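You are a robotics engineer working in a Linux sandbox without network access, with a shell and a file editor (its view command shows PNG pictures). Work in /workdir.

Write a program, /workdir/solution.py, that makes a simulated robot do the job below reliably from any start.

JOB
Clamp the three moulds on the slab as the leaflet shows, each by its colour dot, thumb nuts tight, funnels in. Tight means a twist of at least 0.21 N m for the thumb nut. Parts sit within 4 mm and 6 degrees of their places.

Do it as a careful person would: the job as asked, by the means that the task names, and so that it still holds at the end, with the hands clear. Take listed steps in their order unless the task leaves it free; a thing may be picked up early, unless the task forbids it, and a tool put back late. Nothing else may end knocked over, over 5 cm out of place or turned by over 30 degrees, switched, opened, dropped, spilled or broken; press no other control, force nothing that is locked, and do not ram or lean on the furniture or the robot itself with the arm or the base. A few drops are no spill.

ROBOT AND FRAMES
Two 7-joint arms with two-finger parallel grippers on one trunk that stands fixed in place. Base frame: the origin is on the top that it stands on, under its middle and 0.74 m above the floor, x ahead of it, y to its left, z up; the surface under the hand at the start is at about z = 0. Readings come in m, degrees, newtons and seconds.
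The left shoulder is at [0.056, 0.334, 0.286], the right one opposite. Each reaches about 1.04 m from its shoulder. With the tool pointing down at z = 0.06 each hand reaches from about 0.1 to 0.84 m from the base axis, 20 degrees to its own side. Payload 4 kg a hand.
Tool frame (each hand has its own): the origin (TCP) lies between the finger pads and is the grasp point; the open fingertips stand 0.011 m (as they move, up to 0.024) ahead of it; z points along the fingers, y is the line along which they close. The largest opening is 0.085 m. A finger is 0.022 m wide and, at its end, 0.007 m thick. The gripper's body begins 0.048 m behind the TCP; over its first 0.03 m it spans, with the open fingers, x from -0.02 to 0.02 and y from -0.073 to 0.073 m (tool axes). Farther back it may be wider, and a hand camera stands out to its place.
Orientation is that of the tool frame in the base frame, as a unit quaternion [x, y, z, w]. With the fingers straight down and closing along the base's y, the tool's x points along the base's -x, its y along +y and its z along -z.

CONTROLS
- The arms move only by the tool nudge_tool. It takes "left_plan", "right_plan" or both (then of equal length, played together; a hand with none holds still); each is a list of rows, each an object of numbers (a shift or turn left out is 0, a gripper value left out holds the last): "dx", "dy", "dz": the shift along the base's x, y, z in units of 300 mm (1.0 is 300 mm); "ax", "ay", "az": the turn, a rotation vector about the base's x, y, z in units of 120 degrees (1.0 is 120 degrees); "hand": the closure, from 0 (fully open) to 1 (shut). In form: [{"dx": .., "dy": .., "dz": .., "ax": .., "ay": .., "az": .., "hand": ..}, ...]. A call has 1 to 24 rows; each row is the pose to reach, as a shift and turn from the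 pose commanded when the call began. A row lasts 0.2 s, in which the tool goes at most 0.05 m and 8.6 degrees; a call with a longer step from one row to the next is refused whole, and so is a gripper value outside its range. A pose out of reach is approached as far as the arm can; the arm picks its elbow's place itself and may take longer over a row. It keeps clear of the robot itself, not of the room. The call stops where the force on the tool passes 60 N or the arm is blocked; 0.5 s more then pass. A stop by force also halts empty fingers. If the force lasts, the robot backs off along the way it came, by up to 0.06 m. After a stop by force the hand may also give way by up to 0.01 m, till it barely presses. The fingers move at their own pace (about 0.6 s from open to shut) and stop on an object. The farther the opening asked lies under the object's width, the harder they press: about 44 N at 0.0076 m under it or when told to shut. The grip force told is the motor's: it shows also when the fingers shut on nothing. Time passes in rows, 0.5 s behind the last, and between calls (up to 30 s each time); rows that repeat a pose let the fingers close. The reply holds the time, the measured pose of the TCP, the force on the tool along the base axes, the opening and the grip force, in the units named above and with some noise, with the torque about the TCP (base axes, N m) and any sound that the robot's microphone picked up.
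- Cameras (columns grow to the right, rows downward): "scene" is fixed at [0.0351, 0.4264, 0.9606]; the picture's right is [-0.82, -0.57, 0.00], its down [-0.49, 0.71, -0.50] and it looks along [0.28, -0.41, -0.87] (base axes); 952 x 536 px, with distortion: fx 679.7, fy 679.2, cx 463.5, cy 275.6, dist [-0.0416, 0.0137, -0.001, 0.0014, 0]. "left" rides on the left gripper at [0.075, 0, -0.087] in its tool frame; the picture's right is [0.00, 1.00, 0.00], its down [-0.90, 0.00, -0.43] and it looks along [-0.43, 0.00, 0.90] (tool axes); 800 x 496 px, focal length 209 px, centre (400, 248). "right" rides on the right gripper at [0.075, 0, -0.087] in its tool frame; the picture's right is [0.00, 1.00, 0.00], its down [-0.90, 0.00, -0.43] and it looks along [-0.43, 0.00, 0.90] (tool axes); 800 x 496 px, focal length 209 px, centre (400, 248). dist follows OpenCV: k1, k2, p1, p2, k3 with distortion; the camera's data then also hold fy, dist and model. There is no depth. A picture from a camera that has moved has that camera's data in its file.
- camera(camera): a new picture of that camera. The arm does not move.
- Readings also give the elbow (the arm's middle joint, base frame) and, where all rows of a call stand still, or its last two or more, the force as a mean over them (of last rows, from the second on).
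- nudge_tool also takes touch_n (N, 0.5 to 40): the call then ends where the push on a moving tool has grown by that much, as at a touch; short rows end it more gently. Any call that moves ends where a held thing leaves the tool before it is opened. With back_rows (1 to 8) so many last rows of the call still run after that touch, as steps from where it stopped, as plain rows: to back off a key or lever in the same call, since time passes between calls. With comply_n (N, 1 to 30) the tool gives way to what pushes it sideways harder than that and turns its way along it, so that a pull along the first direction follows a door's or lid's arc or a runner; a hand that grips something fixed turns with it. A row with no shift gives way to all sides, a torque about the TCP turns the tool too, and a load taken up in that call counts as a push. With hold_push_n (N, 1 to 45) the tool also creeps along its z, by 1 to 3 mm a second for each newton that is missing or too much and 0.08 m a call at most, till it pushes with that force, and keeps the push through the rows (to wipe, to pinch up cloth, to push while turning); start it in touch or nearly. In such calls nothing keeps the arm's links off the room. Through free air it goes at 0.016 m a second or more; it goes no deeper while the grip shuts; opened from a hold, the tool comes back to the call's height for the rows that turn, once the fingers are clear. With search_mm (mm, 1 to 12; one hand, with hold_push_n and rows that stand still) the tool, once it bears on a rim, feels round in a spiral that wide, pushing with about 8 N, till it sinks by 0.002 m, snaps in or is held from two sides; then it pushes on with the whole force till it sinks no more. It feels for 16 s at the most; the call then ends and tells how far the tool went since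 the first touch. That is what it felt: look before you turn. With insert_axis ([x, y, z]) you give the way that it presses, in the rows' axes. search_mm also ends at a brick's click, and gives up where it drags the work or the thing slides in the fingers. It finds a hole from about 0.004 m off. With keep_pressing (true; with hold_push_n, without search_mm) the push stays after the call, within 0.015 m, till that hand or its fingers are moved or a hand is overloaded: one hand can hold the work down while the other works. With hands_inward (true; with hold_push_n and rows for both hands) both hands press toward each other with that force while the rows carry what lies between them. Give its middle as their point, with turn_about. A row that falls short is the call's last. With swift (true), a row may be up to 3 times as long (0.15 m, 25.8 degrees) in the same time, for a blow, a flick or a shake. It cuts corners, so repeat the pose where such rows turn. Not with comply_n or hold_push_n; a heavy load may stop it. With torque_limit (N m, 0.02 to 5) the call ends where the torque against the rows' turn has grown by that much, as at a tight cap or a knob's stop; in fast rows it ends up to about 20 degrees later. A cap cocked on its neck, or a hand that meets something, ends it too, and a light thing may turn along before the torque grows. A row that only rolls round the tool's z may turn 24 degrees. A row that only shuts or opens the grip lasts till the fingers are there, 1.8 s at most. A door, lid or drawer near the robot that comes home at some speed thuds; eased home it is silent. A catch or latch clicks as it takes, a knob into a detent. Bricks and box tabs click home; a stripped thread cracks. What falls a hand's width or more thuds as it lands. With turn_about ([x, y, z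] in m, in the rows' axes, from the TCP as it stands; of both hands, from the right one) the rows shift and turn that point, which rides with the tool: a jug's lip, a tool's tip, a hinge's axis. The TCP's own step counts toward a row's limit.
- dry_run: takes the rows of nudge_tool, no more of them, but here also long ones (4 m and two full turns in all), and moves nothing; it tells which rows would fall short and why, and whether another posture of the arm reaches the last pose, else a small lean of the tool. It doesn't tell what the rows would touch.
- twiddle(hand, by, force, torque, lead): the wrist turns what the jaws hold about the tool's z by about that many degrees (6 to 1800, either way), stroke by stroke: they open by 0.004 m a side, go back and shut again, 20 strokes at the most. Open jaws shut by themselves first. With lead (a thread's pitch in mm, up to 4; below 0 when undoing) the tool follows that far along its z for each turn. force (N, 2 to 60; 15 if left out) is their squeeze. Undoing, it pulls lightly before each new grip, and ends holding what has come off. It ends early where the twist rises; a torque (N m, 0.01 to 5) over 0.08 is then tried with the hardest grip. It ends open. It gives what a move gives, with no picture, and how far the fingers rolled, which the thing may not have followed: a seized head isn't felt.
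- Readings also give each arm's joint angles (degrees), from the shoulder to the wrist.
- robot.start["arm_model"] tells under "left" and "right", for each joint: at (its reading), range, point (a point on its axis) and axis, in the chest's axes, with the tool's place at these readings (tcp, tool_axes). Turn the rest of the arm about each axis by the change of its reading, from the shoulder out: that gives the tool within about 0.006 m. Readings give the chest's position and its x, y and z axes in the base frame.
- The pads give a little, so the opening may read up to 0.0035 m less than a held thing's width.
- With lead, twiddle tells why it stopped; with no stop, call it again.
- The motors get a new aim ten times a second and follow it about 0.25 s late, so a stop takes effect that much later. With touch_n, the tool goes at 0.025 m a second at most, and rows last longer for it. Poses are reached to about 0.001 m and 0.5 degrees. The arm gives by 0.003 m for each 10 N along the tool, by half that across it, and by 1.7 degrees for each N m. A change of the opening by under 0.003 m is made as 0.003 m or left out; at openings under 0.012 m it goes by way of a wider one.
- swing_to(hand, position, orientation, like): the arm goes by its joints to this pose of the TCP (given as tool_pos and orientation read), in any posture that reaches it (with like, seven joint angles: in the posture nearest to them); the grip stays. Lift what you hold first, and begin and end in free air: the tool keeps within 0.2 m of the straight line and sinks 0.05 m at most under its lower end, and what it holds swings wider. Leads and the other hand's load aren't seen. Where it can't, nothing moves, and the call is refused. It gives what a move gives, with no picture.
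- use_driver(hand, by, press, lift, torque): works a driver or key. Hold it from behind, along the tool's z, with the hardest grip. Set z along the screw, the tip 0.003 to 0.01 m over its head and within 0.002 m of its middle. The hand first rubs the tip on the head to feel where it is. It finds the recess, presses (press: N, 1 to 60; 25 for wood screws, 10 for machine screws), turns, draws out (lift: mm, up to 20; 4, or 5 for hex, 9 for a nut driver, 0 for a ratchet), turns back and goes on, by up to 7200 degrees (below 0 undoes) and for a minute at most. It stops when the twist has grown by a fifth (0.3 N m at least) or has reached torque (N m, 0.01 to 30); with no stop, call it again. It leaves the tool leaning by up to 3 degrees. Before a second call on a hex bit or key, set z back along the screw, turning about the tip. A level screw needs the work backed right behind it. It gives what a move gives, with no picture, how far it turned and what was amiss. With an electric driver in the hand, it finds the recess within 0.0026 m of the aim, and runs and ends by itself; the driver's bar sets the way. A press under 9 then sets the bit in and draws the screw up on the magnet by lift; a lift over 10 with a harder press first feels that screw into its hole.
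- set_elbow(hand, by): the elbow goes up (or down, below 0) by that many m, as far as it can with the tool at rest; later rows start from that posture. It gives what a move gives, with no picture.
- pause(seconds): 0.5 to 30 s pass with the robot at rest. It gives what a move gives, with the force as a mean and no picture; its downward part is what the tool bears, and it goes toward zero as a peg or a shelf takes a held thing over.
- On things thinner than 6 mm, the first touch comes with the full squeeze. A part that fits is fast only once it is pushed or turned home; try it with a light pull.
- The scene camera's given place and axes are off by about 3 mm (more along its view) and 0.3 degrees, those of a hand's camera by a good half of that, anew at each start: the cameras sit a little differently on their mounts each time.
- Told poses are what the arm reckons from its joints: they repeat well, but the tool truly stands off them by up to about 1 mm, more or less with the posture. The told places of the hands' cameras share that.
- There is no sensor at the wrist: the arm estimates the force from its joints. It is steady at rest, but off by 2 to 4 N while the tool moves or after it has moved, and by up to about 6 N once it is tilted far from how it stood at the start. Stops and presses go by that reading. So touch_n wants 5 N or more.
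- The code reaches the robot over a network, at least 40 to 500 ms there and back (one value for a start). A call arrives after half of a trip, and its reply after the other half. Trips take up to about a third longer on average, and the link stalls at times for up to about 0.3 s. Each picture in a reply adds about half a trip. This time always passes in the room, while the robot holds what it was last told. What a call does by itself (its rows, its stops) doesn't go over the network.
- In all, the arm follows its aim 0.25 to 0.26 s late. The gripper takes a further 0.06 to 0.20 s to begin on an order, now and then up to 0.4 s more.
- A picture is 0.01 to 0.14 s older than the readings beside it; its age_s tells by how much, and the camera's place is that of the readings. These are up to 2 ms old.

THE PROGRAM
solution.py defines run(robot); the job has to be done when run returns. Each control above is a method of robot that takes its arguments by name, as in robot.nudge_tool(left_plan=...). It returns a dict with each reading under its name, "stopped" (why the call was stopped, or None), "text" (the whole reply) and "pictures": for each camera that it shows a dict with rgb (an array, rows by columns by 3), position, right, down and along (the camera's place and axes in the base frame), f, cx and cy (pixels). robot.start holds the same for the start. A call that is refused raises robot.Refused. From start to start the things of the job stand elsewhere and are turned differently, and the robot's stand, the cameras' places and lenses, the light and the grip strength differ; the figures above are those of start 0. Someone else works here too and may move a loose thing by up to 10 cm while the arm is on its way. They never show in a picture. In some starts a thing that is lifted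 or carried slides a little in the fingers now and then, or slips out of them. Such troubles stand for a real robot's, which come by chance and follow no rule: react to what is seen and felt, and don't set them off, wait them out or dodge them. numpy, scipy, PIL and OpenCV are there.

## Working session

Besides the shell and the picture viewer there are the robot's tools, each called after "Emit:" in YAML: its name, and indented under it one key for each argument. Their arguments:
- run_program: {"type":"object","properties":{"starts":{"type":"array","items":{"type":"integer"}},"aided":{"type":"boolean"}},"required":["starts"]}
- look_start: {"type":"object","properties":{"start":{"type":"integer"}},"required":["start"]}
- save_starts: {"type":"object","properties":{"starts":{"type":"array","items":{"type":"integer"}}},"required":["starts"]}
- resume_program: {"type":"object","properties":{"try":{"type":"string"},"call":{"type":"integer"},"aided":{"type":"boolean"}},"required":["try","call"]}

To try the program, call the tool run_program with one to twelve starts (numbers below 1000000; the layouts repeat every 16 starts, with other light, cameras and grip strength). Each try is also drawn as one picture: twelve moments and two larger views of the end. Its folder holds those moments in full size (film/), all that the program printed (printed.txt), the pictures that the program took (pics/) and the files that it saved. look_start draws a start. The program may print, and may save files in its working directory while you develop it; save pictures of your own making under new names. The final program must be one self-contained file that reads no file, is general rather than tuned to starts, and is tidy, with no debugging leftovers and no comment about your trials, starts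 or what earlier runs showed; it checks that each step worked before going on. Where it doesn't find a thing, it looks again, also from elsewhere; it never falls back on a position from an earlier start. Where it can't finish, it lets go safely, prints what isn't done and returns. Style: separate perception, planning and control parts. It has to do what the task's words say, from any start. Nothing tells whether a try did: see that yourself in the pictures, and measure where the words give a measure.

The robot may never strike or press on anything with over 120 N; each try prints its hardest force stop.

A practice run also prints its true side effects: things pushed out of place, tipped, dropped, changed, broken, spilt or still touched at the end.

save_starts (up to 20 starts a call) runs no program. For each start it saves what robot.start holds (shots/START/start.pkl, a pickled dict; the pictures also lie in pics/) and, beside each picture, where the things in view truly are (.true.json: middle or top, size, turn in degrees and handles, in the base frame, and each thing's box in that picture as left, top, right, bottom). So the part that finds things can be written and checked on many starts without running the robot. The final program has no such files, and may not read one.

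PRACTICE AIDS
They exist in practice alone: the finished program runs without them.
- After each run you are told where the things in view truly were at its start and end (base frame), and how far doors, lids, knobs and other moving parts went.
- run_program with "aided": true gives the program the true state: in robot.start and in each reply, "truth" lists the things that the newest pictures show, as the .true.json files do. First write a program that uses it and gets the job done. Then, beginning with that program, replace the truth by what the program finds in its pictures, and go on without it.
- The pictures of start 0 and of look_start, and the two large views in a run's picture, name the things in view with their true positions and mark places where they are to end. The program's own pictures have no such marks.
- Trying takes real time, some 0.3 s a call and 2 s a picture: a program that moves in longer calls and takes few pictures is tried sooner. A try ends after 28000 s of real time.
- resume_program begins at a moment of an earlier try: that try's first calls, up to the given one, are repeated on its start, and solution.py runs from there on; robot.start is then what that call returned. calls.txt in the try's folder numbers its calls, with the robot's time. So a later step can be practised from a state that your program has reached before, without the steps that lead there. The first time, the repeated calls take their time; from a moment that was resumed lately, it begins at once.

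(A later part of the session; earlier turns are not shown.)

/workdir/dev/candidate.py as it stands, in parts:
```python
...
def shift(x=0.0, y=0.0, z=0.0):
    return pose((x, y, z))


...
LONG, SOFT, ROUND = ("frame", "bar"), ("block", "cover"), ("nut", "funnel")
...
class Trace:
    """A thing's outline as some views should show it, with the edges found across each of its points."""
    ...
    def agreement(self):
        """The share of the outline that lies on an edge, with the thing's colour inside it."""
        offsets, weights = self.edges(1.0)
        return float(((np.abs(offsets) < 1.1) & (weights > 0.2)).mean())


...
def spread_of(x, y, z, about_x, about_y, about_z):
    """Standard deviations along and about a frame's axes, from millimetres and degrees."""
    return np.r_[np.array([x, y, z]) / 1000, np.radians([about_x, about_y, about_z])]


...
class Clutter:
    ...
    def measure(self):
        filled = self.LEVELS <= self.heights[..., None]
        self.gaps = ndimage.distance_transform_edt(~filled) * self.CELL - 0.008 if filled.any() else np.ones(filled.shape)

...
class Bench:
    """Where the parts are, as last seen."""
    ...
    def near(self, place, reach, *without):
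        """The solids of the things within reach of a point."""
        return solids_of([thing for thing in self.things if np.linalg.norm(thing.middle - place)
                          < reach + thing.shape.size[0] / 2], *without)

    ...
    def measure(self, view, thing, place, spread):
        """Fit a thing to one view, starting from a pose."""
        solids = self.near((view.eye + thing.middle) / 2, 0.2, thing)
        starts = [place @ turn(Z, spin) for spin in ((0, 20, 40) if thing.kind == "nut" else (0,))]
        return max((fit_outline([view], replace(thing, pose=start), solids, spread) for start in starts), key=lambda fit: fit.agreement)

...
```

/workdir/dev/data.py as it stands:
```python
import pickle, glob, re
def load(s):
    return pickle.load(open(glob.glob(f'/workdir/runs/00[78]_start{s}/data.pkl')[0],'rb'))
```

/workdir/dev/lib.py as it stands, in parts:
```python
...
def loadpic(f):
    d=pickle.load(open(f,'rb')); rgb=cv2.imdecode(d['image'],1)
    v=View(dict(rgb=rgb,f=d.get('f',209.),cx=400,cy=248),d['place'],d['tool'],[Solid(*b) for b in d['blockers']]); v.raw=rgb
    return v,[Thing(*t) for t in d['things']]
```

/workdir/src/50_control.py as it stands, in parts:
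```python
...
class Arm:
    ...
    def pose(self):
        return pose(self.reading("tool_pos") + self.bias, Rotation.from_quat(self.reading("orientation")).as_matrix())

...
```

View /workdir/runs/036_start300034/film.png

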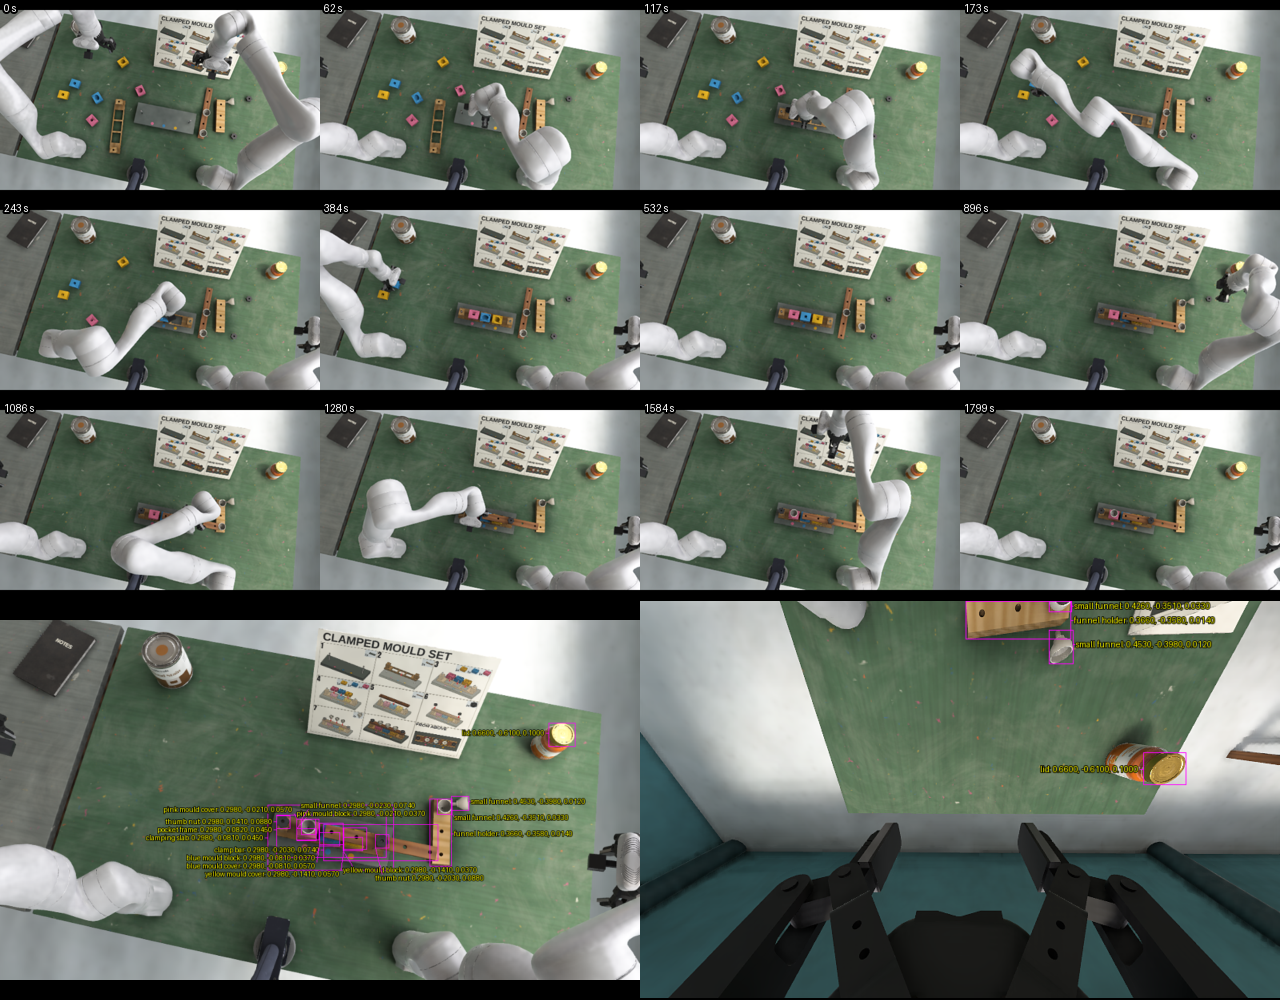

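```bash
cd /workdir && grep -n twiddle runs/036_start300034/calls.txt | head -2; ls runs/036_start300034/pics/*.png | xargs -n1 basename | sed 's/.png//' | tr '\n' ' '; echo; sed -n '/def check_hold/,/def screw_on/p' solution.py; sed -n '/def misfit/,/^    def [a-z]*_[a-z]*(/p' solution.py | head -40
```

```text
395:395 706.1 s twiddle
397:397 773.6 s twiddle
000_left 000_right 000_scene 005_right 007_right 010_right 012_right 015_left 017_left 020_left 022_left 026_right 029_right 031_right 037_right 039_right 051_right 054_right 057_right 070_right 074_right 076_right 089_right 091_right 096_right 106_right 110_right 112_right 127_right 129_right 132_right 143_right 149_left 151_left 153_left 157_left 159_left 171_left 173_left 178_left 188_left 195_right 197_right 211_right 213_right 218_right 220_right 228_right 234_left 236_left 249_left 251_left 256_left 264_left 268_left 271_left 284_left 288_left 291_left 299_left 303_left 305_left 315_left 317_left 322_left 331_left 337_right 339_right 352_right 354_right 358_right 367_right 372_left 375_left 388_left 390_left 394_left 404_left 409_right 411_right 425_right 427_right 430_right 458_right 462_right 464_right 476_right 478_right 481_right 490_right 522_right 525_right 527_right 536_right 538_right 552_right 554_right 557_right 566_right 569_right 571_right 578_left 580_left 592_left 594_left 597_left 606_left 609_left 611_left 614_left 616_left 618_left 620_left 624_right 626_right 628_right 630_right 634_right 636_right 649_right 651_right 654_right 663_right 667_right 670_right 674_right 676_right 689_right 691_right 694_right 703_right 706_right 708_right 716_left 718_left 731_left 733_left 736_left 742_left 745_left 747_left 750_left 752_left 754_left 756_left 758_right 761_right 763_right 765_right 769_right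 771_right 784_right 786_right 789_right 798_right 801_right 803_right 807_right 809_right 821_right 823_right 826_right 835_right 838_right 840_right 847_left 849_left 862_left 864_left 868_left 877_left 880_left 882_left 
    def check_hold(self, arm, view):
        """Make sure that the part is in the fingers and measure how it sits there; returns how well its outline fits."""
        thing, grasp = self.held, self.transfer.grasp
        if not self.grips(arm, thing):
            raise Trouble(f"the {thing.name} is not in the fingers")
        thing.pose, solids = view.tool @ self.in_hand, self.bench.near(view.tool[:3, 3], 0.1, thing)
        pressed = replace(thing)
        if thing.kind in SOFT:
            pressed.pressed = thing.shape.squeezed(np.abs(grasp.tool[:3, 1]).argmax(), arm.opening - 0.0005)
        fits = [fit_outline([view], pressed, solids, spread_of(2, 0.7, 2, 0.5, 2, 0.5), view.tool @ shift(z=0.015))]
        if fits[0].agreement < CLOSE_AGREEMENT:
            slid = spread_of(5, 0.7, 5, 0.5, 8, 12 if thing.kind == "nut" else 0.5)
            fits.append(fit_outline([view], pressed, solids, slid, view.tool @ shift(z=0.015)))
        fit = fits[-1] if fits[-1].agreement > fits[0].agreement + 0.1 else fits[0]
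        if fit.agreement > 0.4:
            thing.pose, self.in_hand = fit.pose, inverse(view.tool) @ fit.pose
        return fit.agreement

    def aim(self, arm):
        """The pose of the tool that puts the part in its seat, from a fresh view of both."""
        view, thing, seat = arm.look(), self.held, self.transfer.seat
        if self.check_hold(arm, view) < GOOD_AGREEMENT and thing.kind == "funnel":
            raise Trouble("the funnel is askew in the fingers")
        base = self.bench.sight(view, seat.anchor) if seat.anchor else np.eye(4)
        if base is None:
            raise Moved(f"the {seat.anchor.name} is not where it was")
        goal = self.keeping_spin(thing, base @ self.transfer.place, thing.pose) @ inverse(self.in_hand)
        if angle(goal[:3, 2], self.transfer.put.tool[:3, 2]) > 15:
            raise Trouble(f"the {thing.name} has turned in the fingers")
        return goal

    def line_up(self, arm, height):
        """Bring the held part to a height above its seat; returns the tool's pose for the seat itself."""
        for _ in range(4 if self.transfer.seat.anchor else 1):
            goal = self.aim(arm)
            above = shift(z=height) @ goal
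            offset, rotation = difference(arm.pose, above)
            if np.linalg.norm(offset[:2]) > 0.004 or np.linalg.norm(rotation) > 2:
                arm.move(shift(z=max(-offset[2], 0)) @ above)
            if np.linalg.norm(offset) < 0.003 and np.linalg.norm(rotation) < 1.5:
                break
            if offset[2] < -0.003 and arm.creep(above[:3, 3], 0.005, 12):
                raise Trouble(f"the {self.held.name} met something on its way down")
            arm.move(above, 0.015)
        arm.align(above)
        return goal

    def slide_in(self, arm, goal):
        """Lower the part into its seat, feeling round where it catches; returns whether it got to the bottom."""
        bottom, depth = goal[2, 3], self.transfer.seat.depth
        slack = 0.006 if not depth else 0.003 if depth > PIN else 0.002
        for attempt in range(4):
            for height, step in ((depth - 0.005, 0.001), (0.003, 0.002), (-0.002, 0.001)):
                if max(bottom + height, bottom - 0.002) < arm.pose[2, 3] and arm.lower(bottom + max(height, -0.002), step):
                    break
            may_tilt = depth and self.held.kind in LONG and not attempt  # with one end caught on its stud
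            if arm.pose[2, 3] - bottom < (0.0008 if may_tilt else slack):
                return True
            sank = depth and arm.feel_in()
            if not sank or arm.pose[2, 3] - bottom < 0.001:
                return arm.pose[2, 3] - bottom < slack
        return False

    def put(self, arm):
        clear = self.transfer.seat.depth + 0.005
        for _ in range(3):
            goal = self.line_up(arm, clear)
            if self.slide_in(arm, goal):
                return
            arm.creep(np.r_[arm.pose[:2, 3], goal[2, 3] + clear + 0.003], 0.004, 20)
        raise Trouble(f"the {self.held.name} does not go in")

    def screw_on(self, arm):
    def misfit(self, view, thing):
        """Follow the slab, then tell how far a fitted part is from its place (None if too little shows), and its pose."""
        slab, wanted = self.one("slab"), thing.pose
        if (seen := self.sight(view, slab)) is not None:
            wanted = seen @ inverse(slab.pose) @ wanted
            self.move_slab(seen)
        lean = min(0.2 / thing.shape.size[0], 3)
        spin = {"nut": 8, "funnel": 0.1}.get(thing.kind, lean)
        fit = self.measure(view, thing, wanted, spread_of(1.5, 1.5, 2.5, lean, lean, spin))
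        if fit.points < 20 or fit.agreement < SURE_AGREEMENT.get(thing.kind, POOR_AGREEMENT):
            return None if fit.points < 20 else np.inf, thing.pose
        errors = apply(fit.pose, thing.shape.corners) - apply(wanted, thing.shape.corners)
        return max(errors[:, 2].max(), -errors[:, 2].mean() - 0.002, np.linalg.norm(errors.mean(0)[:2])), fit.pose


def estimate_mount(views, slab, solids):
    """How a hand's camera is off its told place, from views of the slab with the hand turned differently."""
    places = [view.place for view in views]
    trial, spread = Thing("slab", slab.pose), np.r_[spread_of(9, 9, 0.01, 0.03, 0.03, 3), spread_of(2, 2, 2, 0.3, 0.3, 0.3)]
    fits = [fit_outline([view], slab, solids, spread_of(5, 5, 2.5, 0.3, 0.3, 1.5)) for view in views]
    drift = np.zeros(12)
    for width in (None, 1.5, 1.0, 0.7, 0.6):
        if width is None:
            trace = [Trace([view], Thing("slab", fit.pose), solids, 3) for view, fit in zip(views, fits)]
            rates = np.vstack([np.hstack([part.rates(slab.pose), -part.rates(view.place)]) for part, view in zip(trace, views)])
            offsets = np.concatenate([(part.slopes * (part.points - apply(slab.pose @ inverse(fit.pose), part.points))).sum(1)
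                                      for part, fit in zip(trace, fits)])
            drift += np.linalg.solve(rates.T @ rates + np.diag(0.16 / spread ** 2), rates.T @ offsets)
        else:
            trace = Trace(views, trial, solids, 4)
            of_camera = np.array([trace.rates(view.place) for view in views])[trace.view_index, np.arange(len(trace.points))]
            drift += trace.solve(np.hstack([trace.rates(slab.pose), -of_camera]), spread, drift, width)[0]
        trial.pose = slab.pose @ twist(drift[:6])
        for view, place in zip(views, places):
            view.place = place @ twist(drift[6:])
    return (twist(drift[6:]), trial.pose) if trace.agreement() > GOOD_AGREEMENT else None


# ============================================================================
# Planning: kinematics, clearance, routes and the choice of grasps
```

```bash
cd /workdir/runs/036_start300034/pics && python3 - <<'E'
import cv2,numpy as np
fs="358_right 367_right 372_left 375_left 388_left 390_left 394_left 404_left 409_right".split()
ims=[]
for f in fs:
    im=cv2.imread(f+'.png'); im=cv2.resize(im,(533,330))
    cv2.putText(im,f,(5,20),0,0.6,(0,255,255),2); ims.append(im)
cv2.imwrite('/tmp/t.png',np.vstack([np.hstack(ims[i:i+3]) for i in range(0,9,3)]))
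E
sed -n 318,372p ../calls.txt | awk '{printf "%s %s %s | ", $1,$2,$4} END{print ""}'
```

```text
318 566.3 nudge_tool | 319 567.4 nudge_tool | 320 568.4 nudge_tool | 321 571.4 nudge_tool | 322 573.0 nudge_tool | 323 574.9 nudge_tool | 324 576.7 nudge_tool | 325 578.7 nudge_tool | 326 579.0 camera | 327 583.3 swing_to | 328 584.7 nudge_tool | 329 588.1 swing_to | 330 591.5 swing_to | 331 591.9 camera | 332 593.6 nudge_tool | 333 593.9 camera | 334 595.5 nudge_tool | 335 596.5 nudge_tool | 336 597.7 nudge_tool | 337 598.8 nudge_tool | 338 601.4 nudge_tool | 339 602.9 nudge_tool | 340 603.9 nudge_tool | 341 604.9 nudge_tool | 342 605.9 nudge_tool | 343 607.5 nudge_tool | 344 609.2 nudge_tool | 345 611.2 nudge_tool | 346 611.5 camera | 347 617.3 swing_to | 348 617.6 camera | 349 619.1 nudge_tool | 350 621.4 nudge_tool | 351 622.4 nudge_tool | 352 622.7 camera | 353 624.0 nudge_tool | 354 625.1 nudge_tool | 355 626.2 nudge_tool | 356 629.3 nudge_tool | 357 631.5 nudge_tool | 358 633.3 nudge_tool | 359 635.6 nudge_tool | 360 637.2 nudge_tool | 361 637.5 camera | 362 644.3 swing_to | 363 648.2 swing_to | 364 649.6 nudge_tool | 365 654.5 swing_to | 366 654.8 camera | 367 656.6 nudge_tool | 368 656.9 camera | 369 658.2 nudge_tool | 370 659.3 nudge_tool | 371 660.3 nudge_tool | 372 661.3 nudge_tool | 
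```

View /tmp/t.png

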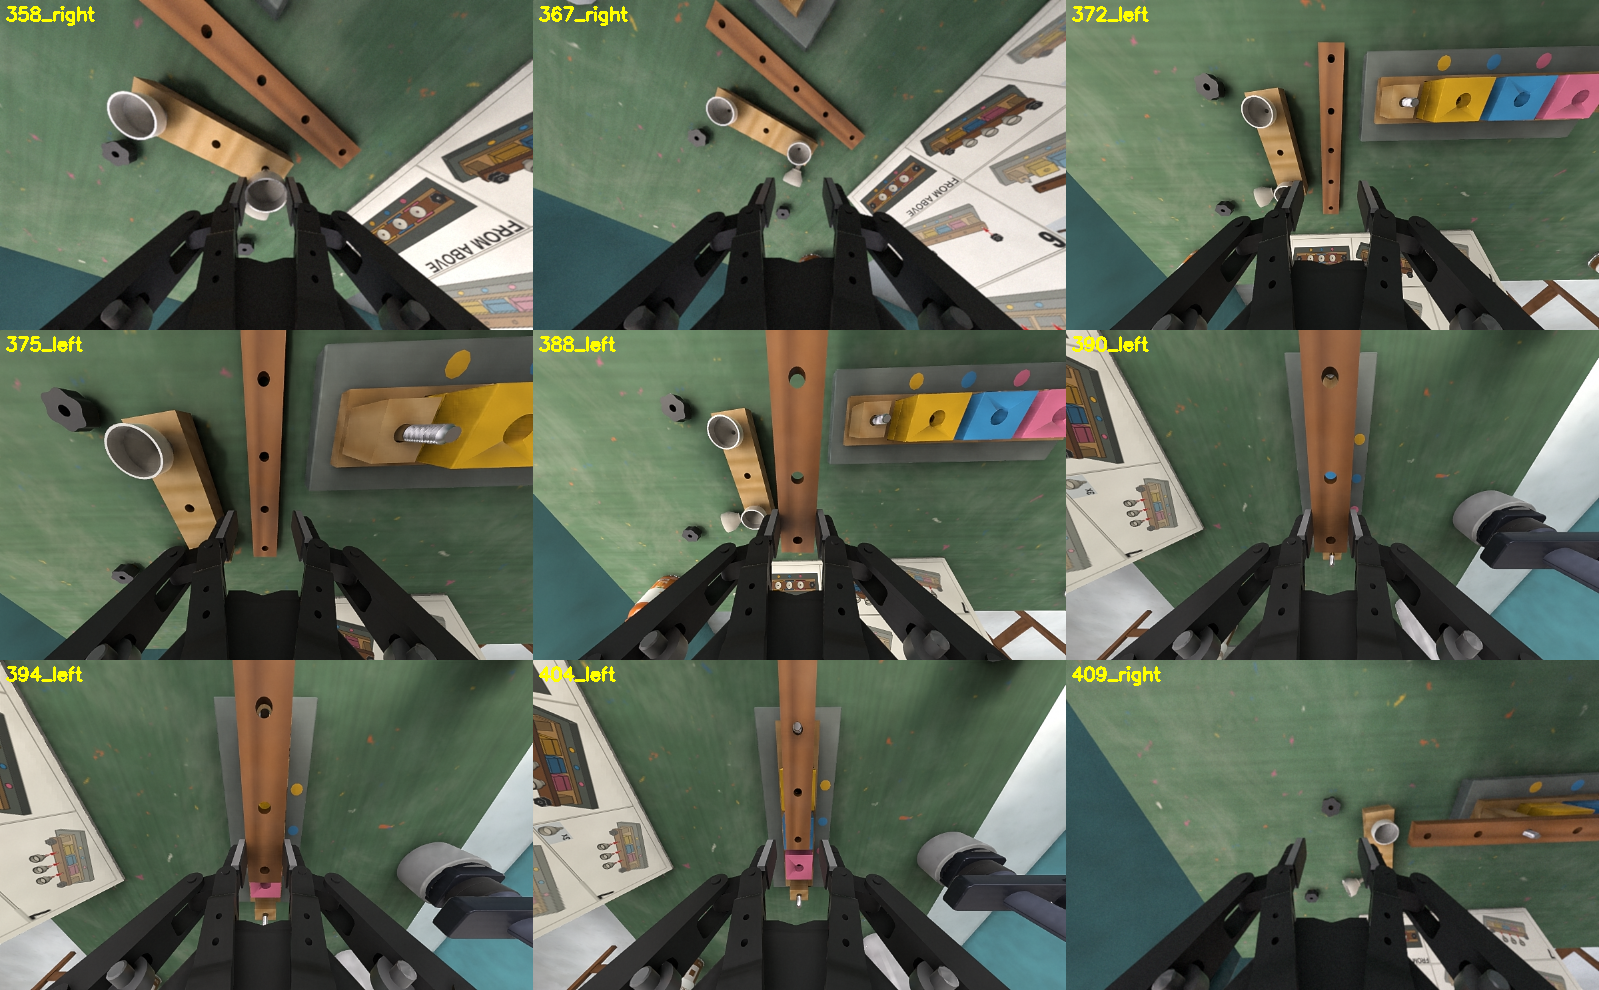

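```bash
cd /workdir && python3 - <<'E'
import json,numpy as np
for f in "005_right 007_right 010_right 012_right 015_left 017_left 020_left 022_left 026_right 029_right 031_right 315_left 317_left 337_right 339_right 367_right 372_left 375_left 388_left 390_left 394_left 404_left".split():
    d=json.load(open(f'runs/036_start300034/pics/{f}.json'))
    p=np.array(d['position']); r,dn,al=(np.array(d[k]) for k in('right','down','along'))
    z=-0.43*dn+0.9*al; x=-0.9*dn-0.43*al
    print(f, np.round(p-0.075*x+0.087*z,3), np.round(z,2))
E
sed -n '/^class Bench/,/^def estimate_mount/p' solution.py; cat dev/lib.py | head -60
```

```text
005_right [ 0.28  -0.119  0.329] [ 0.  0. -1.]
007_right [ 0.56  -0.129  0.331] [ 0.  0. -1.]
010_right [ 0.53  -0.479  0.33 ] [ 0.01  0.   -1.  ]
012_right [ 0.27  -0.599  0.329] [-0.  0. -1.]
015_left [0.28  0.12  0.331] [-0. -0. -1.]
017_left [0.56 0.13 0.33] [ 0.  0. -1.]
020_left [0.53 0.48 0.33] [ 0.    0.01 -1.  ]
022_left [0.27  0.6   0.331] [ 0.  0. -1.]
026_right [ 0.298 -0.077  0.139] [ 0. -0. -1.]
029_right [ 0.299 -0.077  0.14 ] [ 0.  0. -1.]
031_right [ 0.299 -0.077  0.139] [-0.    0.01 -1.  ]
315_left [ 0.259 -0.276  0.167] [-0.22 -0.13 -0.96]
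317_left [ 0.305 -0.359  0.167] [-0.1  -0.24 -0.96]
337_right [ 0.36  -0.275  0.166] [-0. -0. -1.]
339_right [ 0.36  -0.278  0.105] [ 0.  0. -1.]
367_right [ 0.426 -0.35   0.166] [-0.01  0.02 -1.  ]
372_left [ 0.369 -0.28   0.142] [-0.  0. -1.]
375_left [ 0.369 -0.28   0.066] [ 0.  0. -1.]
388_left [ 0.38  -0.281  0.142] [-0.   -0.01 -1.  ]
390_left [ 0.299 -0.08   0.155] [ 0.  0. -1.]
394_left [ 0.298 -0.099  0.121] [ 0.   -0.03 -1.  ]
404_left [ 0.298 -0.1    0.153] [ 0.   -0.01 -1.  ]
class Bench:
    """Where the parts are, as last seen."""

    def __init__(self):
        self.things, self.dots, self.last_seen = [], None, {}
        self.clutter = self.scenery = None  # the latter was mapped while no part was missing

    def all(self, kind, colour=""):
        return [thing for thing in self.things if (thing.kind, thing.colour) == (kind, colour)]

    def one(self, kind, colour=""):
        return next(iter(self.all(kind, colour)), None)

    def loose(self):
        return [thing for thing in self.things if not thing.fitted and thing.kind not in ("leaflet", "slab")]

    def missing(self):
        wanted = list(PARTS)
        for thing in self.things:
            if (thing.kind, thing.colour) in wanted:
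                wanted.remove((thing.kind, thing.colour))
        return wanted

    def near(self, place, reach, *without):
        """The solids of the things within reach of a point."""
        return solids_of([thing for thing in self.things if np.linalg.norm(thing.middle - place)
                          < reach + thing.shape.size[0] / 2], *without)

    def add(self, thing):
        thing.pose = self.at_rest(thing, thing.pose)
        self.things.append(thing)
        if self.clutter:
            self.clutter.forget(thing)

    def lose(self, thing):
        self.things.remove(thing)
        self.last_seen[thing.kind, thing.colour] = thing.middle

    def has_room_at(self, point):
        """Whether a lost part can have come to lie there: over the table, and not within something that stands on it."""
        return self.clutter.is_over_table(point[None]) and not (self.scenery and self.scenery.gap(point[None])[0] < -0.006)

    def at_rest(self, thing, place):
        """A fitted pose, set upright on what bears the part if it is nearly so."""
        middle, corners = apply(place, thing.shape.size[2] / 2 * Z), thing.shape.corners
        heights = supports_under(middle, self.things) if thing.kind == "funnel" else [0]
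        level = shift(*middle[:2], min(heights, key=lambda height: abs(height - place[2, 3]))) @ turn(Z, yaw_of(place))
        return level if np.abs(apply(level, corners) - apply(place, corners))[:, 2].max() < 0.005 else place

    # Stock taking

    def find_missing(self, views, area=WORK_AREA):
        """Look for missing parts in their usual ways to lie; returns those found."""
        found = Finder(views, area, self.things).find(self.missing())
        for thing in found:
            self.add(thing)
        slab = self.one("slab")
        for flip in (0, 180) if slab and not self.dots else ():
            if dots := read_dots(views, replace(slab, pose=slab.pose @ turn(Z, flip))):
                self.dots, slab.pose = dots, slab.pose @ turn(Z, flip)
                break
        return found

    def recheck(self, views):
        """Follow the slab if it has moved, and give up the loose parts that these views do not show in their places."""
        if slab := self.one("slab"):
            self.follow_slab(views, slab)
        for thing in self.loose():
            others = [other for other in self.things if other is not thing]
            if confirm(views, thing, others, spread_of(3, 3, 1, 0.2, 0.2, 2))[0] < POOR_AGREEMENT:
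                self.lose(thing)

    def follow_slab(self, views, slab):
        """Find the slab again, with all that is fitted on it, where it was or not far from there."""
        yaws = yaw_of(slab.pose) + np.arange(-60, 61, 3)
        places = TopView(views, area_about(slab.middle, 0.35)).match(None, (0.003, 0.018), slab.shape.solids, yaws, 4)
        results = []
        for place in [slab.pose] + [place for place in places if distance(place, slab.pose) < 0.16]:
            others = [replace(thing, pose=place @ inverse(slab.pose) @ thing.pose) if thing.fitted else thing
                      for thing in self.things if thing is not slab]
            results.append((*confirm(views, replace(slab, pose=place), others, spread_of(5, 5, 1, 0.2, 0.2, 2)), others))
        merit, found, others = max(results, key=lambda result: result[0] - distance(result[1].pose, slab.pose))
        if merit > GOOD_AGREEMENT + 0.1:
            solids = solids_of(others)
            self.move_slab(fit_outline(nearest_views(views, found, solids, 3), found, solids, spread_of(3, 3, 0.3, 0.1, 0.1, 1)).pose)
            self.clutter.forget(slab)

    def map_clutter(self, views):
        if not self.one("leaflet") and (leaflet := Clutter(views, self.things).find_leaflet(views)):
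            self.add(leaflet)
        self.clutter = Clutter(views, self.things, self.clutter)
        if not self.missing():
            self.scenery = self.clutter

    def move_slab(self, place):
        slab = self.one("slab")
        motion = shift(*place[:2, 3]) @ turn(Z, yaw_of(place)) @ inverse(slab.pose)
        for thing in [slab] + [thing for thing in self.things if thing.fitted]:
            thing.pose = motion @ thing.pose

    # Close looks

    def measure(self, view, thing, place, spread):
        """Fit a thing to one view, starting from a pose."""
        solids = self.near((view.eye + thing.middle) / 2, 0.2, thing)
        starts = [place @ turn(Z, spin) for spin in ((0, 20, 40) if thing.kind == "nut" else (0,))]
        return max((fit_outline([view], replace(thing, pose=start), solids, spread) for start in starts), key=lambda fit: fit.agreement)

    def check_loose(self, view, thing, trusted):
        """Fit a loose part anew; returns whether it is there, or None if too little of it shows."""
        is_long = thing.shape.size[0] > 0.1
        if tilt_of(thing.pose) < 0.01:
            spread = spread_of(4, 4, 0.7, 0.2, 0.2, 0.2 if thing.kind == "funnel" else 2 if is_long else 6)
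        else:
            spread = spread_of(3, 3, 1.5, 1, 1, 1.5) if is_long else spread_of(3.5, 3.5, 2, 4, 4, 8)
        fit = self.measure(view, thing, thing.pose, spread)
        if fit.points < 0.6 * len(thing.shape.outline(apply(inverse(thing.pose), view.eye))) and not (trusted and fit.points > 25):
            return None
        if fit.agreement < (SURE_AGREEMENT.get(thing.kind, POOR_AGREEMENT) if trusted and not thing.studied else POOR_AGREEMENT):
            return False
        if trusted or (fit.agreement > CLOSE_AGREEMENT and fit.errors[:2].max() < 0.001):
            thing.pose = self.at_rest(thing, fit.pose)
        return not trusted or self.shows_its_face(view, thing)

    def shows_its_face(self, view, thing):
        """Whether a part that seems to be upright is not upside down, nor the other half of its mould."""
        if quarter_turns(thing.pose) or right_way_up([view], thing) is thing:
            return True
        if thing.kind == "block" and hollowness([view], thing, 0.003) > 0:
            for half in [half for half in self.loose() if half.colour == thing.colour]:
                self.lose(half)
                self.add(Thing("cover" if half.kind == "block" else "block", half.pose, half.colour))
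        return False

    def review(self, view, focus):
        """Check the loose parts about one of them, and look for any that has gone; returns whether that one showed."""
        around = [thing for thing in self.loose() if np.linalg.norm(thing.middle - focus.middle) < 0.15 + thing.shape.size[0] / 2]
        there = {thing: self.check_loose(view, thing, thing is focus) for thing in sorted(around, key=lambda t: -t.shape.size[0])}
        gone = [thing for thing in self.things if there.get(thing) is False]
        for thing in gone:
            self.lose(thing)
        if any(tilt_of(thing.pose) < 1 for thing in gone):
            for thing in self.find_missing([view], area_about(focus.middle, 0.25)):
                if thing in self.things and self.check_loose(view, thing, True) is False and thing in self.things:
                    self.lose(thing)
        return bool(there[focus])

    def sight(self, view, anchor):
        """The pose of the thing that takes a part, as this view shows it; None if it is not there."""
        slab, motion, shown = self.one("slab"), np.eye(4), False
        steps = [(slab, 2.5)] if anchor is slab or anchor.fitted else []
        steps += [(anchor, 1 if anchor.fitted else 2.5)] if anchor is not slab else []
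        for thing, play in steps:
            spread = spread_of(play, play, 0.5, 0.08, 0.08, min(play / thing.shape.size[0] / 10, 2))
            fit = self.measure(view, thing, motion @ thing.pose, spread)
            if fit.points >= 25 and fit.agreement > GOOD_AGREEMENT:
                motion, shown = fit.cautious @ inverse(thing.pose), True
            elif fit.points >= 60 and (not shown or fit.agreement < POOR_AGREEMENT):
                return None
        return motion @ anchor.pose

    def misfit(self, view, thing):
        """Follow the slab, then tell how far a fitted part is from its place (None if too little shows), and its pose."""
        slab, wanted = self.one("slab"), thing.pose
        if (seen := self.sight(view, slab)) is not None:
            wanted = seen @ inverse(slab.pose) @ wanted
            self.move_slab(seen)
        lean = min(0.2 / thing.shape.size[0], 3)
        spin = {"nut": 8, "funnel": 0.1}.get(thing.kind, lean)
        fit = self.measure(view, thing, wanted, spread_of(1.5, 1.5, 2.5, lean, lean, spin))
        if fit.points < 20 or fit.agreement < SURE_AGREEMENT.get(thing.kind, POOR_AGREEMENT):
            return None if fit.points < 20 else np.inf, thing.pose
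        errors = apply(fit.pose, thing.shape.corners) - apply(wanted, thing.shape.corners)
        return max(errors[:, 2].max(), -errors[:, 2].mean() - 0.002, np.linalg.norm(errors.mean(0)[:2])), fit.pose


def estimate_mount(views, slab, solids):
import sys, glob, pickle, time; sys.path.insert(0,'/workdir/dev')
for _f in sorted(glob.glob('/workdir/src/*.py')): exec(compile(open(_f).read(),_f,'exec'))
from data import load
LOG=DRAW=lambda *a:None
def D(o,r): return 'd[%s] r[%s]'%(' '.join('%.1f'%v for v in np.array(o)*1e3),' '.join('%.1f'%v for v in r))
def P6(T): return D(*difference(np.eye(4),T))
_run=run
exec(open('/workdir/dev/collect.py').read().split('def run')[0])
def mkview(p,mount=np.eye(4)):
    side=p['cam']; r=p['read']
    tool=pose(r[side+'_tool_pos'],Rotation.from_quat(r[side+'_orientation']).as_matrix())
    place=pose(p['position'],Rotation.from_matrix(np.column_stack([p['right'],p['down'],p['along']])).as_matrix())
    return View(p,place@mount,tool,[s.moved(tool) for s in hand_solids(r[side+'_finger_gap'])]+TRUNK)
def draw(view,things,scale=2,solids=()):
    im=cv2.resize((255*(view.image/255).clip(0,1)**0.75).astype(np.uint8)[:,:,::-1],None,fx=scale,fy=scale,interpolation=cv2.INTER_CUBIC)
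    for t in things:
        rows=t.shape.outline(apply(inverse(t.pose),view.eye)); P=apply(t.pose,rows[:,:3])
        ok=view.shows(P,[s for o in things if o is not t for s in o.solids()]+list(solids))
        for u in view.project(P[ok]): cv2.circle(im,tuple(np.round(((u+.5)*scale-.5)*4).astype(int)),4,(0,0,255),-1,shift=2)
    return im
WANTED=[(k,'') for k in('slab','frame','bar','holder','nut','nut','funnel','funnel','funnel')]+[(k,c) for k in('block','cover') for c in COLOURS]
def mkviews(d,sel):
    ch={s:Chain(d['model'][s],np.array(d['chest'])) for s in('left','right')}; out=[]
    for p in d['shots']:
        if p['cam']=='scene' or not sel(p): continue
        v=mkview(p); v.blockers=v.blockers[:-5]+[Solid(s.place,s.half+0.006,s.is_round) for s in TRUNK]
        for s,c in ch.items():
            pts,_,tool=c.forward(np.radians(p['read'][s+'_joint angles'])[None]); pts=pts[0]
            v.blockers+=[Solid.rod(c.shoulder*[1,1,0],c.shoulder+0.06*Z,0.058),Solid.rod(pts[1],pts[3],0.065),Solid.rod(pts[3],pts[5],0.06)]
            if s!=p['cam']: v.blockers.append(Solid.rod(pts[5],apply(tool[0],0.03*Z),0.1))
        out.append(v)
    return out
def loadpic(f):
    d=pickle.load(open(f,'rb')); rgb=cv2.imdecode(d['image'],1)
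    v=View(dict(rgb=rgb,f=d.get('f',209.),cx=400,cy=248),d['place'],d['tool'],[Solid(*b) for b in d['blockers']]); v.raw=rgb
    return v,[Thing(*t) for t in d['things']]
```

```bash
cd /workdir && ls runs/027_start279 | sed 's/[0-9]\+/N/' | sort | uniq -c; cat dev/hooks.py | head -60; sed -n '/^class Trace/,/^def spread_of/p' solution.py | head -150; grep -n "^POOR_AG\|^GOOD_AG\|AGREEMENT =\|^PITCH\|STUD_X =\|^STATIONS\|^CLOSE_LOOKS" solution.py; cat runs/036_start300034/pics/404_left.json; nproc
```

```text
      1 calls.txt
      1 film
      1 film.png
      1 log.txt
     98 oN.pkl
     15 oN_after.jpg
     38 oN_aim.jpg
     36 oN_pick.jpg
      9 oN_search.jpg
      1 pics
      1 printed.txt
      1 solution.py

import pickle as _pickle
_log=open('log.txt','w'); _state={'clock':0,'n':0,'calls':0}
def LOG(*a): print('%4.0f #%d'%(_state['clock'],_state['calls']),*a,file=_log,flush=True)
def D(o,r): return 'd[%s] r[%s]'%(' '.join('%.1f'%v for v in np.array(o)*1e3),' '.join('%.1f'%v for v in r))
def P6(T): return D(*difference(np.eye(4),T))
def DRAW(view,things,tag):
    _state['n']+=1; k=2
    im=cv2.resize((255*(view.image/255).clip(0,1)**0.75).astype(np.uint8)[:,:,::-1],None,fx=k,fy=k,interpolation=cv2.INTER_CUBIC)
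    for t in things:
        rows=t.shape.outline(apply(inverse(t.pose),view.eye)); P=apply(t.pose,rows[:,:3])
        ok=view.shows(P,solids_of(things,t))
        for u in view.project(P[ok]): cv2.circle(im,tuple(np.round(((u+.5)*k-.5)*4).astype(int).tolist()),4,(0,0,255),-1,shift=2)
    cv2.imwrite('o%03d_%s.jpg'%(_state['n'],tag),im[:800,250:1350])
    _pickle.dump(dict(image=view.rgb,f=view.focal,place=view.place,tool=view.tool,blockers=[(s.place,s.half,s.is_round) for s in view.blockers],things=[(t.kind,t.pose,t.colour,t.fitted) for t in things],call=_state['calls']),open('o%03d.pkl'%_state['n'],'wb'))
    LOG('  pic o%03d'%_state['n'])
_vinit=View.__init__
def _vi(self,picture,*a): _vinit(self,picture,*a); self.rgb=cv2.imencode('.png',picture['rgb'])[1]
View.__init__=_vi
_call=Link.call
def _c(self,control,**a):
    r=_call(self,control,**a); _state['clock']=self.readings['clock']; _state['calls']+=1
    if r.get('stopped'): LOG('  stopped',control,r['stopped'])
    for w in ('leant','heard','sound','out of reach'):
        if w in r['text'] and control!='dry_run': i=r['text'].index(w); LOG('  TEXT',r['text'][max(0,i-60):i+100].replace('\n',' '))
    return r
Link.call=_c
import traceback as _tb
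_work=work_on
def work_on(*a):
    try: return _work(*a)
    except (ValueError,IndexError,TypeError,AttributeError,NameError,KeyError,cv2.error) as e:
        LOG('BUG',_tb.format_exc()); raise Trouble('bug %r'%e)
def DUMP(f,tag):
    _state['n']+=1; c=f.bench.clutter
    _pickle.dump(dict(things=[(t.kind,t.pose,t.colour,t.fitted) for t in f.bench.things],heights=c and c.heights,table=c and c.table,joints={s:a.joints for s,a in f.arms.items()},openings={s:a.opening for s,a in f.arms.items()},
        parks=f.parks,held=f.held and f.bench.things.index(f.held) if f.held in f.bench.things else None,in_hand=f.in_hand,dots=f.bench.dots,model=f.arms['left'].link.robot.start.get('arm_model'),chest=f.arms['left'].link.robot.start['chest position'],tag=tag),open('s%03d.pkl'%_state['n'],'wb'))
    LOG('  state s%03d'%_state['n'],tag if isinstance(tag,str) else tag[0])
_travel=Scout.travel
def _t(self,arm,joints):
    try: return _travel(self,arm,joints)
    except Trouble as e: DUMP(self,(str(e)[:40],arm.side,joints,_state.get('swing'))); raise
Scout.travel=_t
_shove=Planner.shove
def _p(self):
    DUMP(_state['fitter'],'no way for '+self.thing.name); return _shove(self)
Planner.shove=_p
_finit=Scout.__init__
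def _fi(self,robot): _state['fitter']=self; _finit(self,robot)
Scout.__init__=_fi
_c2=Link.call
def _c3(self,control,**a):
    if control=='swing_to': _state['swing']=(self.readings[a['hand']+'_joint angles'],a)
    return _c2(self,control,**a)
Link.call=_c3
class Trace:
    """A thing's outline as some views should show it, with the edges found across each of its points."""

    STEP = 0.25  # pixels between the samples across the outline

    def __init__(self, views, thing, solids, reach):
        self.offsets = np.arange(-reach, reach + self.STEP, self.STEP)
        parts = [self.sample(view, thing, solids) for view in views]
        self.points, self.slopes, self.contrast, self.strength = (np.concatenate(part) for part in zip(*parts))
        self.view_index = np.repeat(np.arange(len(views)), [len(part[0]) for part in parts])

    def sample(self, view, thing, solids):
        rows = thing.shape.outline(apply(inverse(thing.pose), view.eye))
        rows = rows[view.shows(apply(thing.pose, rows[:, :3]), solids)]
        if not len(rows):
            return (np.zeros((0, 3)),) * 2 + (np.zeros((0, len(self.offsets))),) * 2
        points, rotation = apply(thing.pose, rows[:, :3]), thing.pose[:3, :3]
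        pixels = view.project(points)
        rates = (view.project(points[:, None] + 1e-5 * np.eye(3)) - pixels[:, None]) / 1e-5
        normals = unit(np.einsum("ni,nij->nj", rows[:, 3:6] @ rotation.T, rates))[:, ::-1] * [1, -1]
        slopes = np.einsum("nij,nj->ni", rates, normals)
        outward = np.where((slopes * (rows[:, 6:9] @ rotation.T)).sum(1, keepdims=True) < 0, -1, 1)
        normals, slopes = normals * outward, slopes * outward

        def across(extra):
            return pixels[:, None] + (self.offsets + extra)[:, None] * normals[:, None]

        inner, outer = view.colours(across(-0.5)), view.colours(across(0.5))
        contrast = np.where(rows[:, 9:] == MOUTH, (inner - outer).mean(2).clip(0), np.linalg.norm(outer - inner, axis=2))
        relative = contrast / ((inner + outer).mean(2) / 2 + 25)
        materials = thing.material, AKIN.get(thing.material)
        inside = view.is_made_of(across(-1.5), *materials) | view.is_made_of(across(-2.5), *materials)
        outside = ~view.is_made_of(across(2.5), thing.material) | (rows[:, 9:] != SILHOUETTE)
        strength = relative / (relative + 0.12) * (0.25 + inside * (0.4 + 0.35 * outside))
        return points, slopes, contrast, strength

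    def rates(self, frame):
        """Pixels by which each point crosses its edge for a shift along and a turn about a frame's axes."""
        return np.hstack([self.slopes @ frame[:3, :3], np.cross(self.points - frame[:3, 3], self.slopes) @ frame[:3, :3]])

    def search(self, rates, spread):
        """The step, within about twice the spread, that lays the outline on the strongest edges."""
        random = np.random.default_rng(0)
        pick = slice(None, None, len(rates) // 200 + 1)
        rates, rows = rates[pick], np.arange(len(rates[pick]))
        steps = random.standard_normal((2400, 6)) * spread * np.linspace(0, 1.3, 2400)[:, None] ** 0.3
        for blur in (2.0, 1.2, 0.6, 0.3):
            strength = ndimage.gaussian_filter1d(self.strength[pick], blur / self.STEP, axis=1)
            index = np.clip(np.rint((steps @ rates.T - self.offsets[0]) / self.STEP), 0, len(self.offsets) - 1)
            score = strength[rows, index.astype(int)].mean(1) - 0.002 * ((steps / spread) ** 2).sum(1)
            best = steps[np.argsort(-score)[:30]]
            scatter = np.linalg.cholesky(np.linalg.inv(rates.T @ rates / len(rates) / (0.4 * blur) ** 2 + np.diag(4 / spread ** 2)))
            steps = np.vstack([best, np.repeat(best, 30, 0) + random.standard_normal((900, 6)) @ scatter.T])
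        return best[0]

    def edges(self, width):
        """Each point's offset to its nearest clear edge, and that edge's weight."""
        peaks = (self.contrast == ndimage.maximum_filter1d(self.contrast, 5, axis=1)) * self.strength
        peaks = peaks * np.exp(-0.5 * (self.offsets / width) ** 2)
        rows, index = np.arange(len(peaks)), peaks[:, 2:-2].argmax(1) + 2
        before, at, after = (self.contrast[rows, index + step] for step in (-2, 0, 2))
        fine = np.clip((before - after) / np.minimum(2 * (before - 2 * at + after), -1e-6), -0.5, 0.5)
        return self.offsets[index] + 2 * self.STEP * fine, self.strength[rows, index]

    def solve(self, rates, spread, drift, width):
        """The robust least-squares step towards the edges, and its covariance; drift is the step so far."""
        offsets, weights = self.edges(width)
        step = np.zeros(len(spread))
        for _ in range(5):
            trust = weights ** 2 / (1 + ((offsets - rates @ step) / (0.6 * width)) ** 2) ** 2 / 0.4 ** 2
            covariance = np.linalg.inv(rates.T @ (rates * trust[:, None]) + np.diag(spread ** -2.0))
            step = covariance @ (rates.T @ (trust * offsets) - drift / spread ** 2)
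        return step, covariance

    def agreement(self):
        """The share of the outline that lies on an edge, with the thing's colour inside it."""
        offsets, weights = self.edges(1.0)
        return float(((np.abs(offsets) < 1.1) & (weights > 0.2)).mean())


@dataclass
class Fit:
    pose: np.ndarray
    agreement: float = 0.0
    points: int = 0
    errors: np.ndarray = field(default_factory=lambda: np.full(6, np.inf))
    cautious: np.ndarray = None  # the pose moved only in the ways that the view shows well


def spread_of(x, y, z, about_x, about_y, about_z):
187:SLAB_TOP, FRAME_FOOT, STUD_TOP, STUD_X = 0.0203, 0.022, 0.090, 0.122
188:PITCH = 0.060  # between pockets, dots and funnel holes
189:STATIONS = (-PITCH, 0.0, PITCH)
719:POOR_AGREEMENT, GOOD_AGREEMENT, CLOSE_AGREEMENT = 0.5, 0.6, 0.8
720:SURE_AGREEMENT = {"nut": GOOD_AGREEMENT, "funnel": 0.75}  # a round outline fits fairly well in wrong poses too
{"position": [0.298, -0.174, 0.2403], "right": [-1.0, 0.0041, -0.0012], "down": [0.0032, 0.9074, 0.4203], "along": [0.0028, 0.4203, -0.9073], "f": 208.7, "cx": 400.0, "cy": 248.0, "age_s": 0.12}2
```

```bash
mkdir -p /tmp/w && cd /workdir && cat > /tmp/w/slid.py <<'E'
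import sys; sys.path.insert(0,'/workdir/dev')
exec(open('/workdir/dev/lib.py').read())
import os
k=int(sys.argv[1]); out=[]
for run_ in sorted(glob.glob('/workdir/runs/027_*')+glob.glob('/workdir/runs/021_*')+glob.glob('/workdir/runs/023_*')[:6])[k::2]:
    seen=set()
    for jpg in sorted(glob.glob(run_+'/o*_*.jpg')):
        tag=jpg[:-4].split('_')[-1]
        if tag not in('pick','after'): continue
        f=jpg[:jpg.rindex('_')]+'.pkl'
        d=pickle.load(open(f,'rb')); tcp=d['tool'][:3,3]
        if tag=='after':
            fitted=[t[0] for t in d['things'] if t[3]]
            kind='bar' if 'bar' in fitted and 'nut' not in fitted else 'frame' if 'frame' in fitted and 'block' not in fitted else None
            if not kind: continue
        v,things=loadpic(f)
        if tag=='pick':
            c=[t for t in things if not t.fitted and t.kind not in('slab','leaflet','holder')]
            if not c: continue
            t=min(c,key=lambda t:np.linalg.norm((t.middle-tcp)[:2]))
            if t.kind not in LONG: continue
        else: t=[t for t in things if t.kind==kind][0]
        b=Bench(); b.things=things
        sp=spread_of(4,4,0.7,0.2,0.2,2) if tag=='pick' else spread_of(1.5,1.5,2.5,0.7,0.7,0.7)
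        fit=b.measure(v,t,t.pose,sp); solids=b.near((v.eye+t.middle)/2,0.2,t)
        t0=time.time(); xs=np.arange(-0.13,0.131,0.002); tr=[Trace([v],replace(t,pose=fit.pose@shift(x)),solids,2) for x in xs]
        ag=np.array([q.agreement() if len(q.points) else 0 for q in tr]); n=np.array([len(q.points) for q in tr]); dt=time.time()-t0
        out.append(dict(f=f,tag=tag,kind=t.kind,z=tcp[2],fit=fit.agreement,pts=fit.points,ag=ag,n=n,dt=dt))
pickle.dump(out,open(f'/tmp/w/slid{k}.pkl','wb'))
E
time (OMP_NUM_THREADS=1 python3 /tmp/w/slid.py 0 & OMP_NUM_THREADS=1 python3 /tmp/w/slid.py 1; wait) 2>&1 | tail -5
python3 - <<'E'
import pickle,numpy as np
R=sum((pickle.load(open(f'/tmp/w/slid{k}.pkl','rb')) for k in(0,1)),[]); xs=np.arange(-0.13,0.131,0.002); far=np.abs(xs)>0.011
print(len(R),np.mean([r['dt'] for r in R]))
for kind in('bar','frame'):
  for tag in('pick','after'):
    S=[r for r in R if r['kind']==kind and r['tag']==tag]
    m=np.array([r['fit']-r['ag'][far].max() for r in S])
    al=np.array([[r['fit']-r['ag'][np.abs(xs-s)<0.004].max() for s in(-0.122,-0.061,0.061,0.122)] for r in S])
    print(kind,tag,len(S),'fit',np.percentile([r['fit'] for r in S],[0,5,50]).round(2),'margin',np.percentile(m,[0,2,10,25,50]).round(2),'alias',np.percentile(al,[0,10,50],axis=0).T.round(2).tolist())
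    for r,x in sorted(zip(S,m),key=lambda p:p[1])[:3]: print('    ',r['f'][14:],round(x,2),round(r['fit'],2),r['pts'],xs[far][r['ag'][far].argmax()].round(3),r['n'][far][r['ag'][far].argmax()],round(r['z'],3))
E
```

```text
298 0.44568808366788315
bar pick 143 fit [0.51 0.57 1.  ] margin [-0.13 -0.11 -0.05 -0.01  0.14] alias [[-0.12, -0.01, 0.17], [-0.09, -0.02, 0.15], [-0.03, 0.02, 0.15], [-0.06, 0.02, 0.16]]
     023_start277/o158.pkl -0.13 0.62 90 -0.106 64 0.064
     023_start277/o179.pkl -0.12 0.51 108 -0.122 60 0.097
     023_start277/o188.pkl -0.12 0.69 108 -0.096 76 0.099
bar after 30 fit [0.96 0.97 0.99] margin [0.06 0.08 0.12 0.13 0.15] alias [[0.1, 0.14, 0.18], [0.06, 0.14, 0.16], [0.1, 0.14, 0.18], [0.15, 0.16, 0.19]]
     023_start272/o101.pkl 0.06 0.97 140 -0.06 119 0.154
     027_start284/o071.pkl 0.1 0.99 166 0.06 147 0.154
     021_start225/o053.pkl 0.11 0.98 164 -0.12 106 0.155
frame pick 99 fit [0.68 0.77 0.93] margin [0.11 0.16 0.19 0.24 0.3 ] alias [[0.15, 0.27, 0.5], [0.16, 0.22, 0.34], [0.18, 0.23, 0.37], [0.22, 0.3, 0.48]]
     021_start233/o002.pkl 0.11 0.68 304 -0.104 150 0.063
     027_start284/o002.pkl 0.15 0.73 321 -0.104 262 0.063
     021_start235/o002.pkl 0.16 0.8 319 -0.06 315 0.063
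frame after 26 fit [0.79 0.83 0.93] margin [0.13 0.17 0.23 0.27 0.3 ] alias [[0.21, 0.39, 0.49], [0.13, 0.28, 0.35], [0.24, 0.27, 0.37], [0.28, 0.4, 0.47]]
     021_start225/o005.pkl 0.13 0.83 304 -0.06 201 0.138
     021_start233/o005.pkl 0.2 0.88 313 -0.11 203 0.137
     021_start227/o005.pkl 0.21 0.96 250 -0.012 245 0.138
real	1m38.204s
user	2m49.788s
sys	0m3.224s
```

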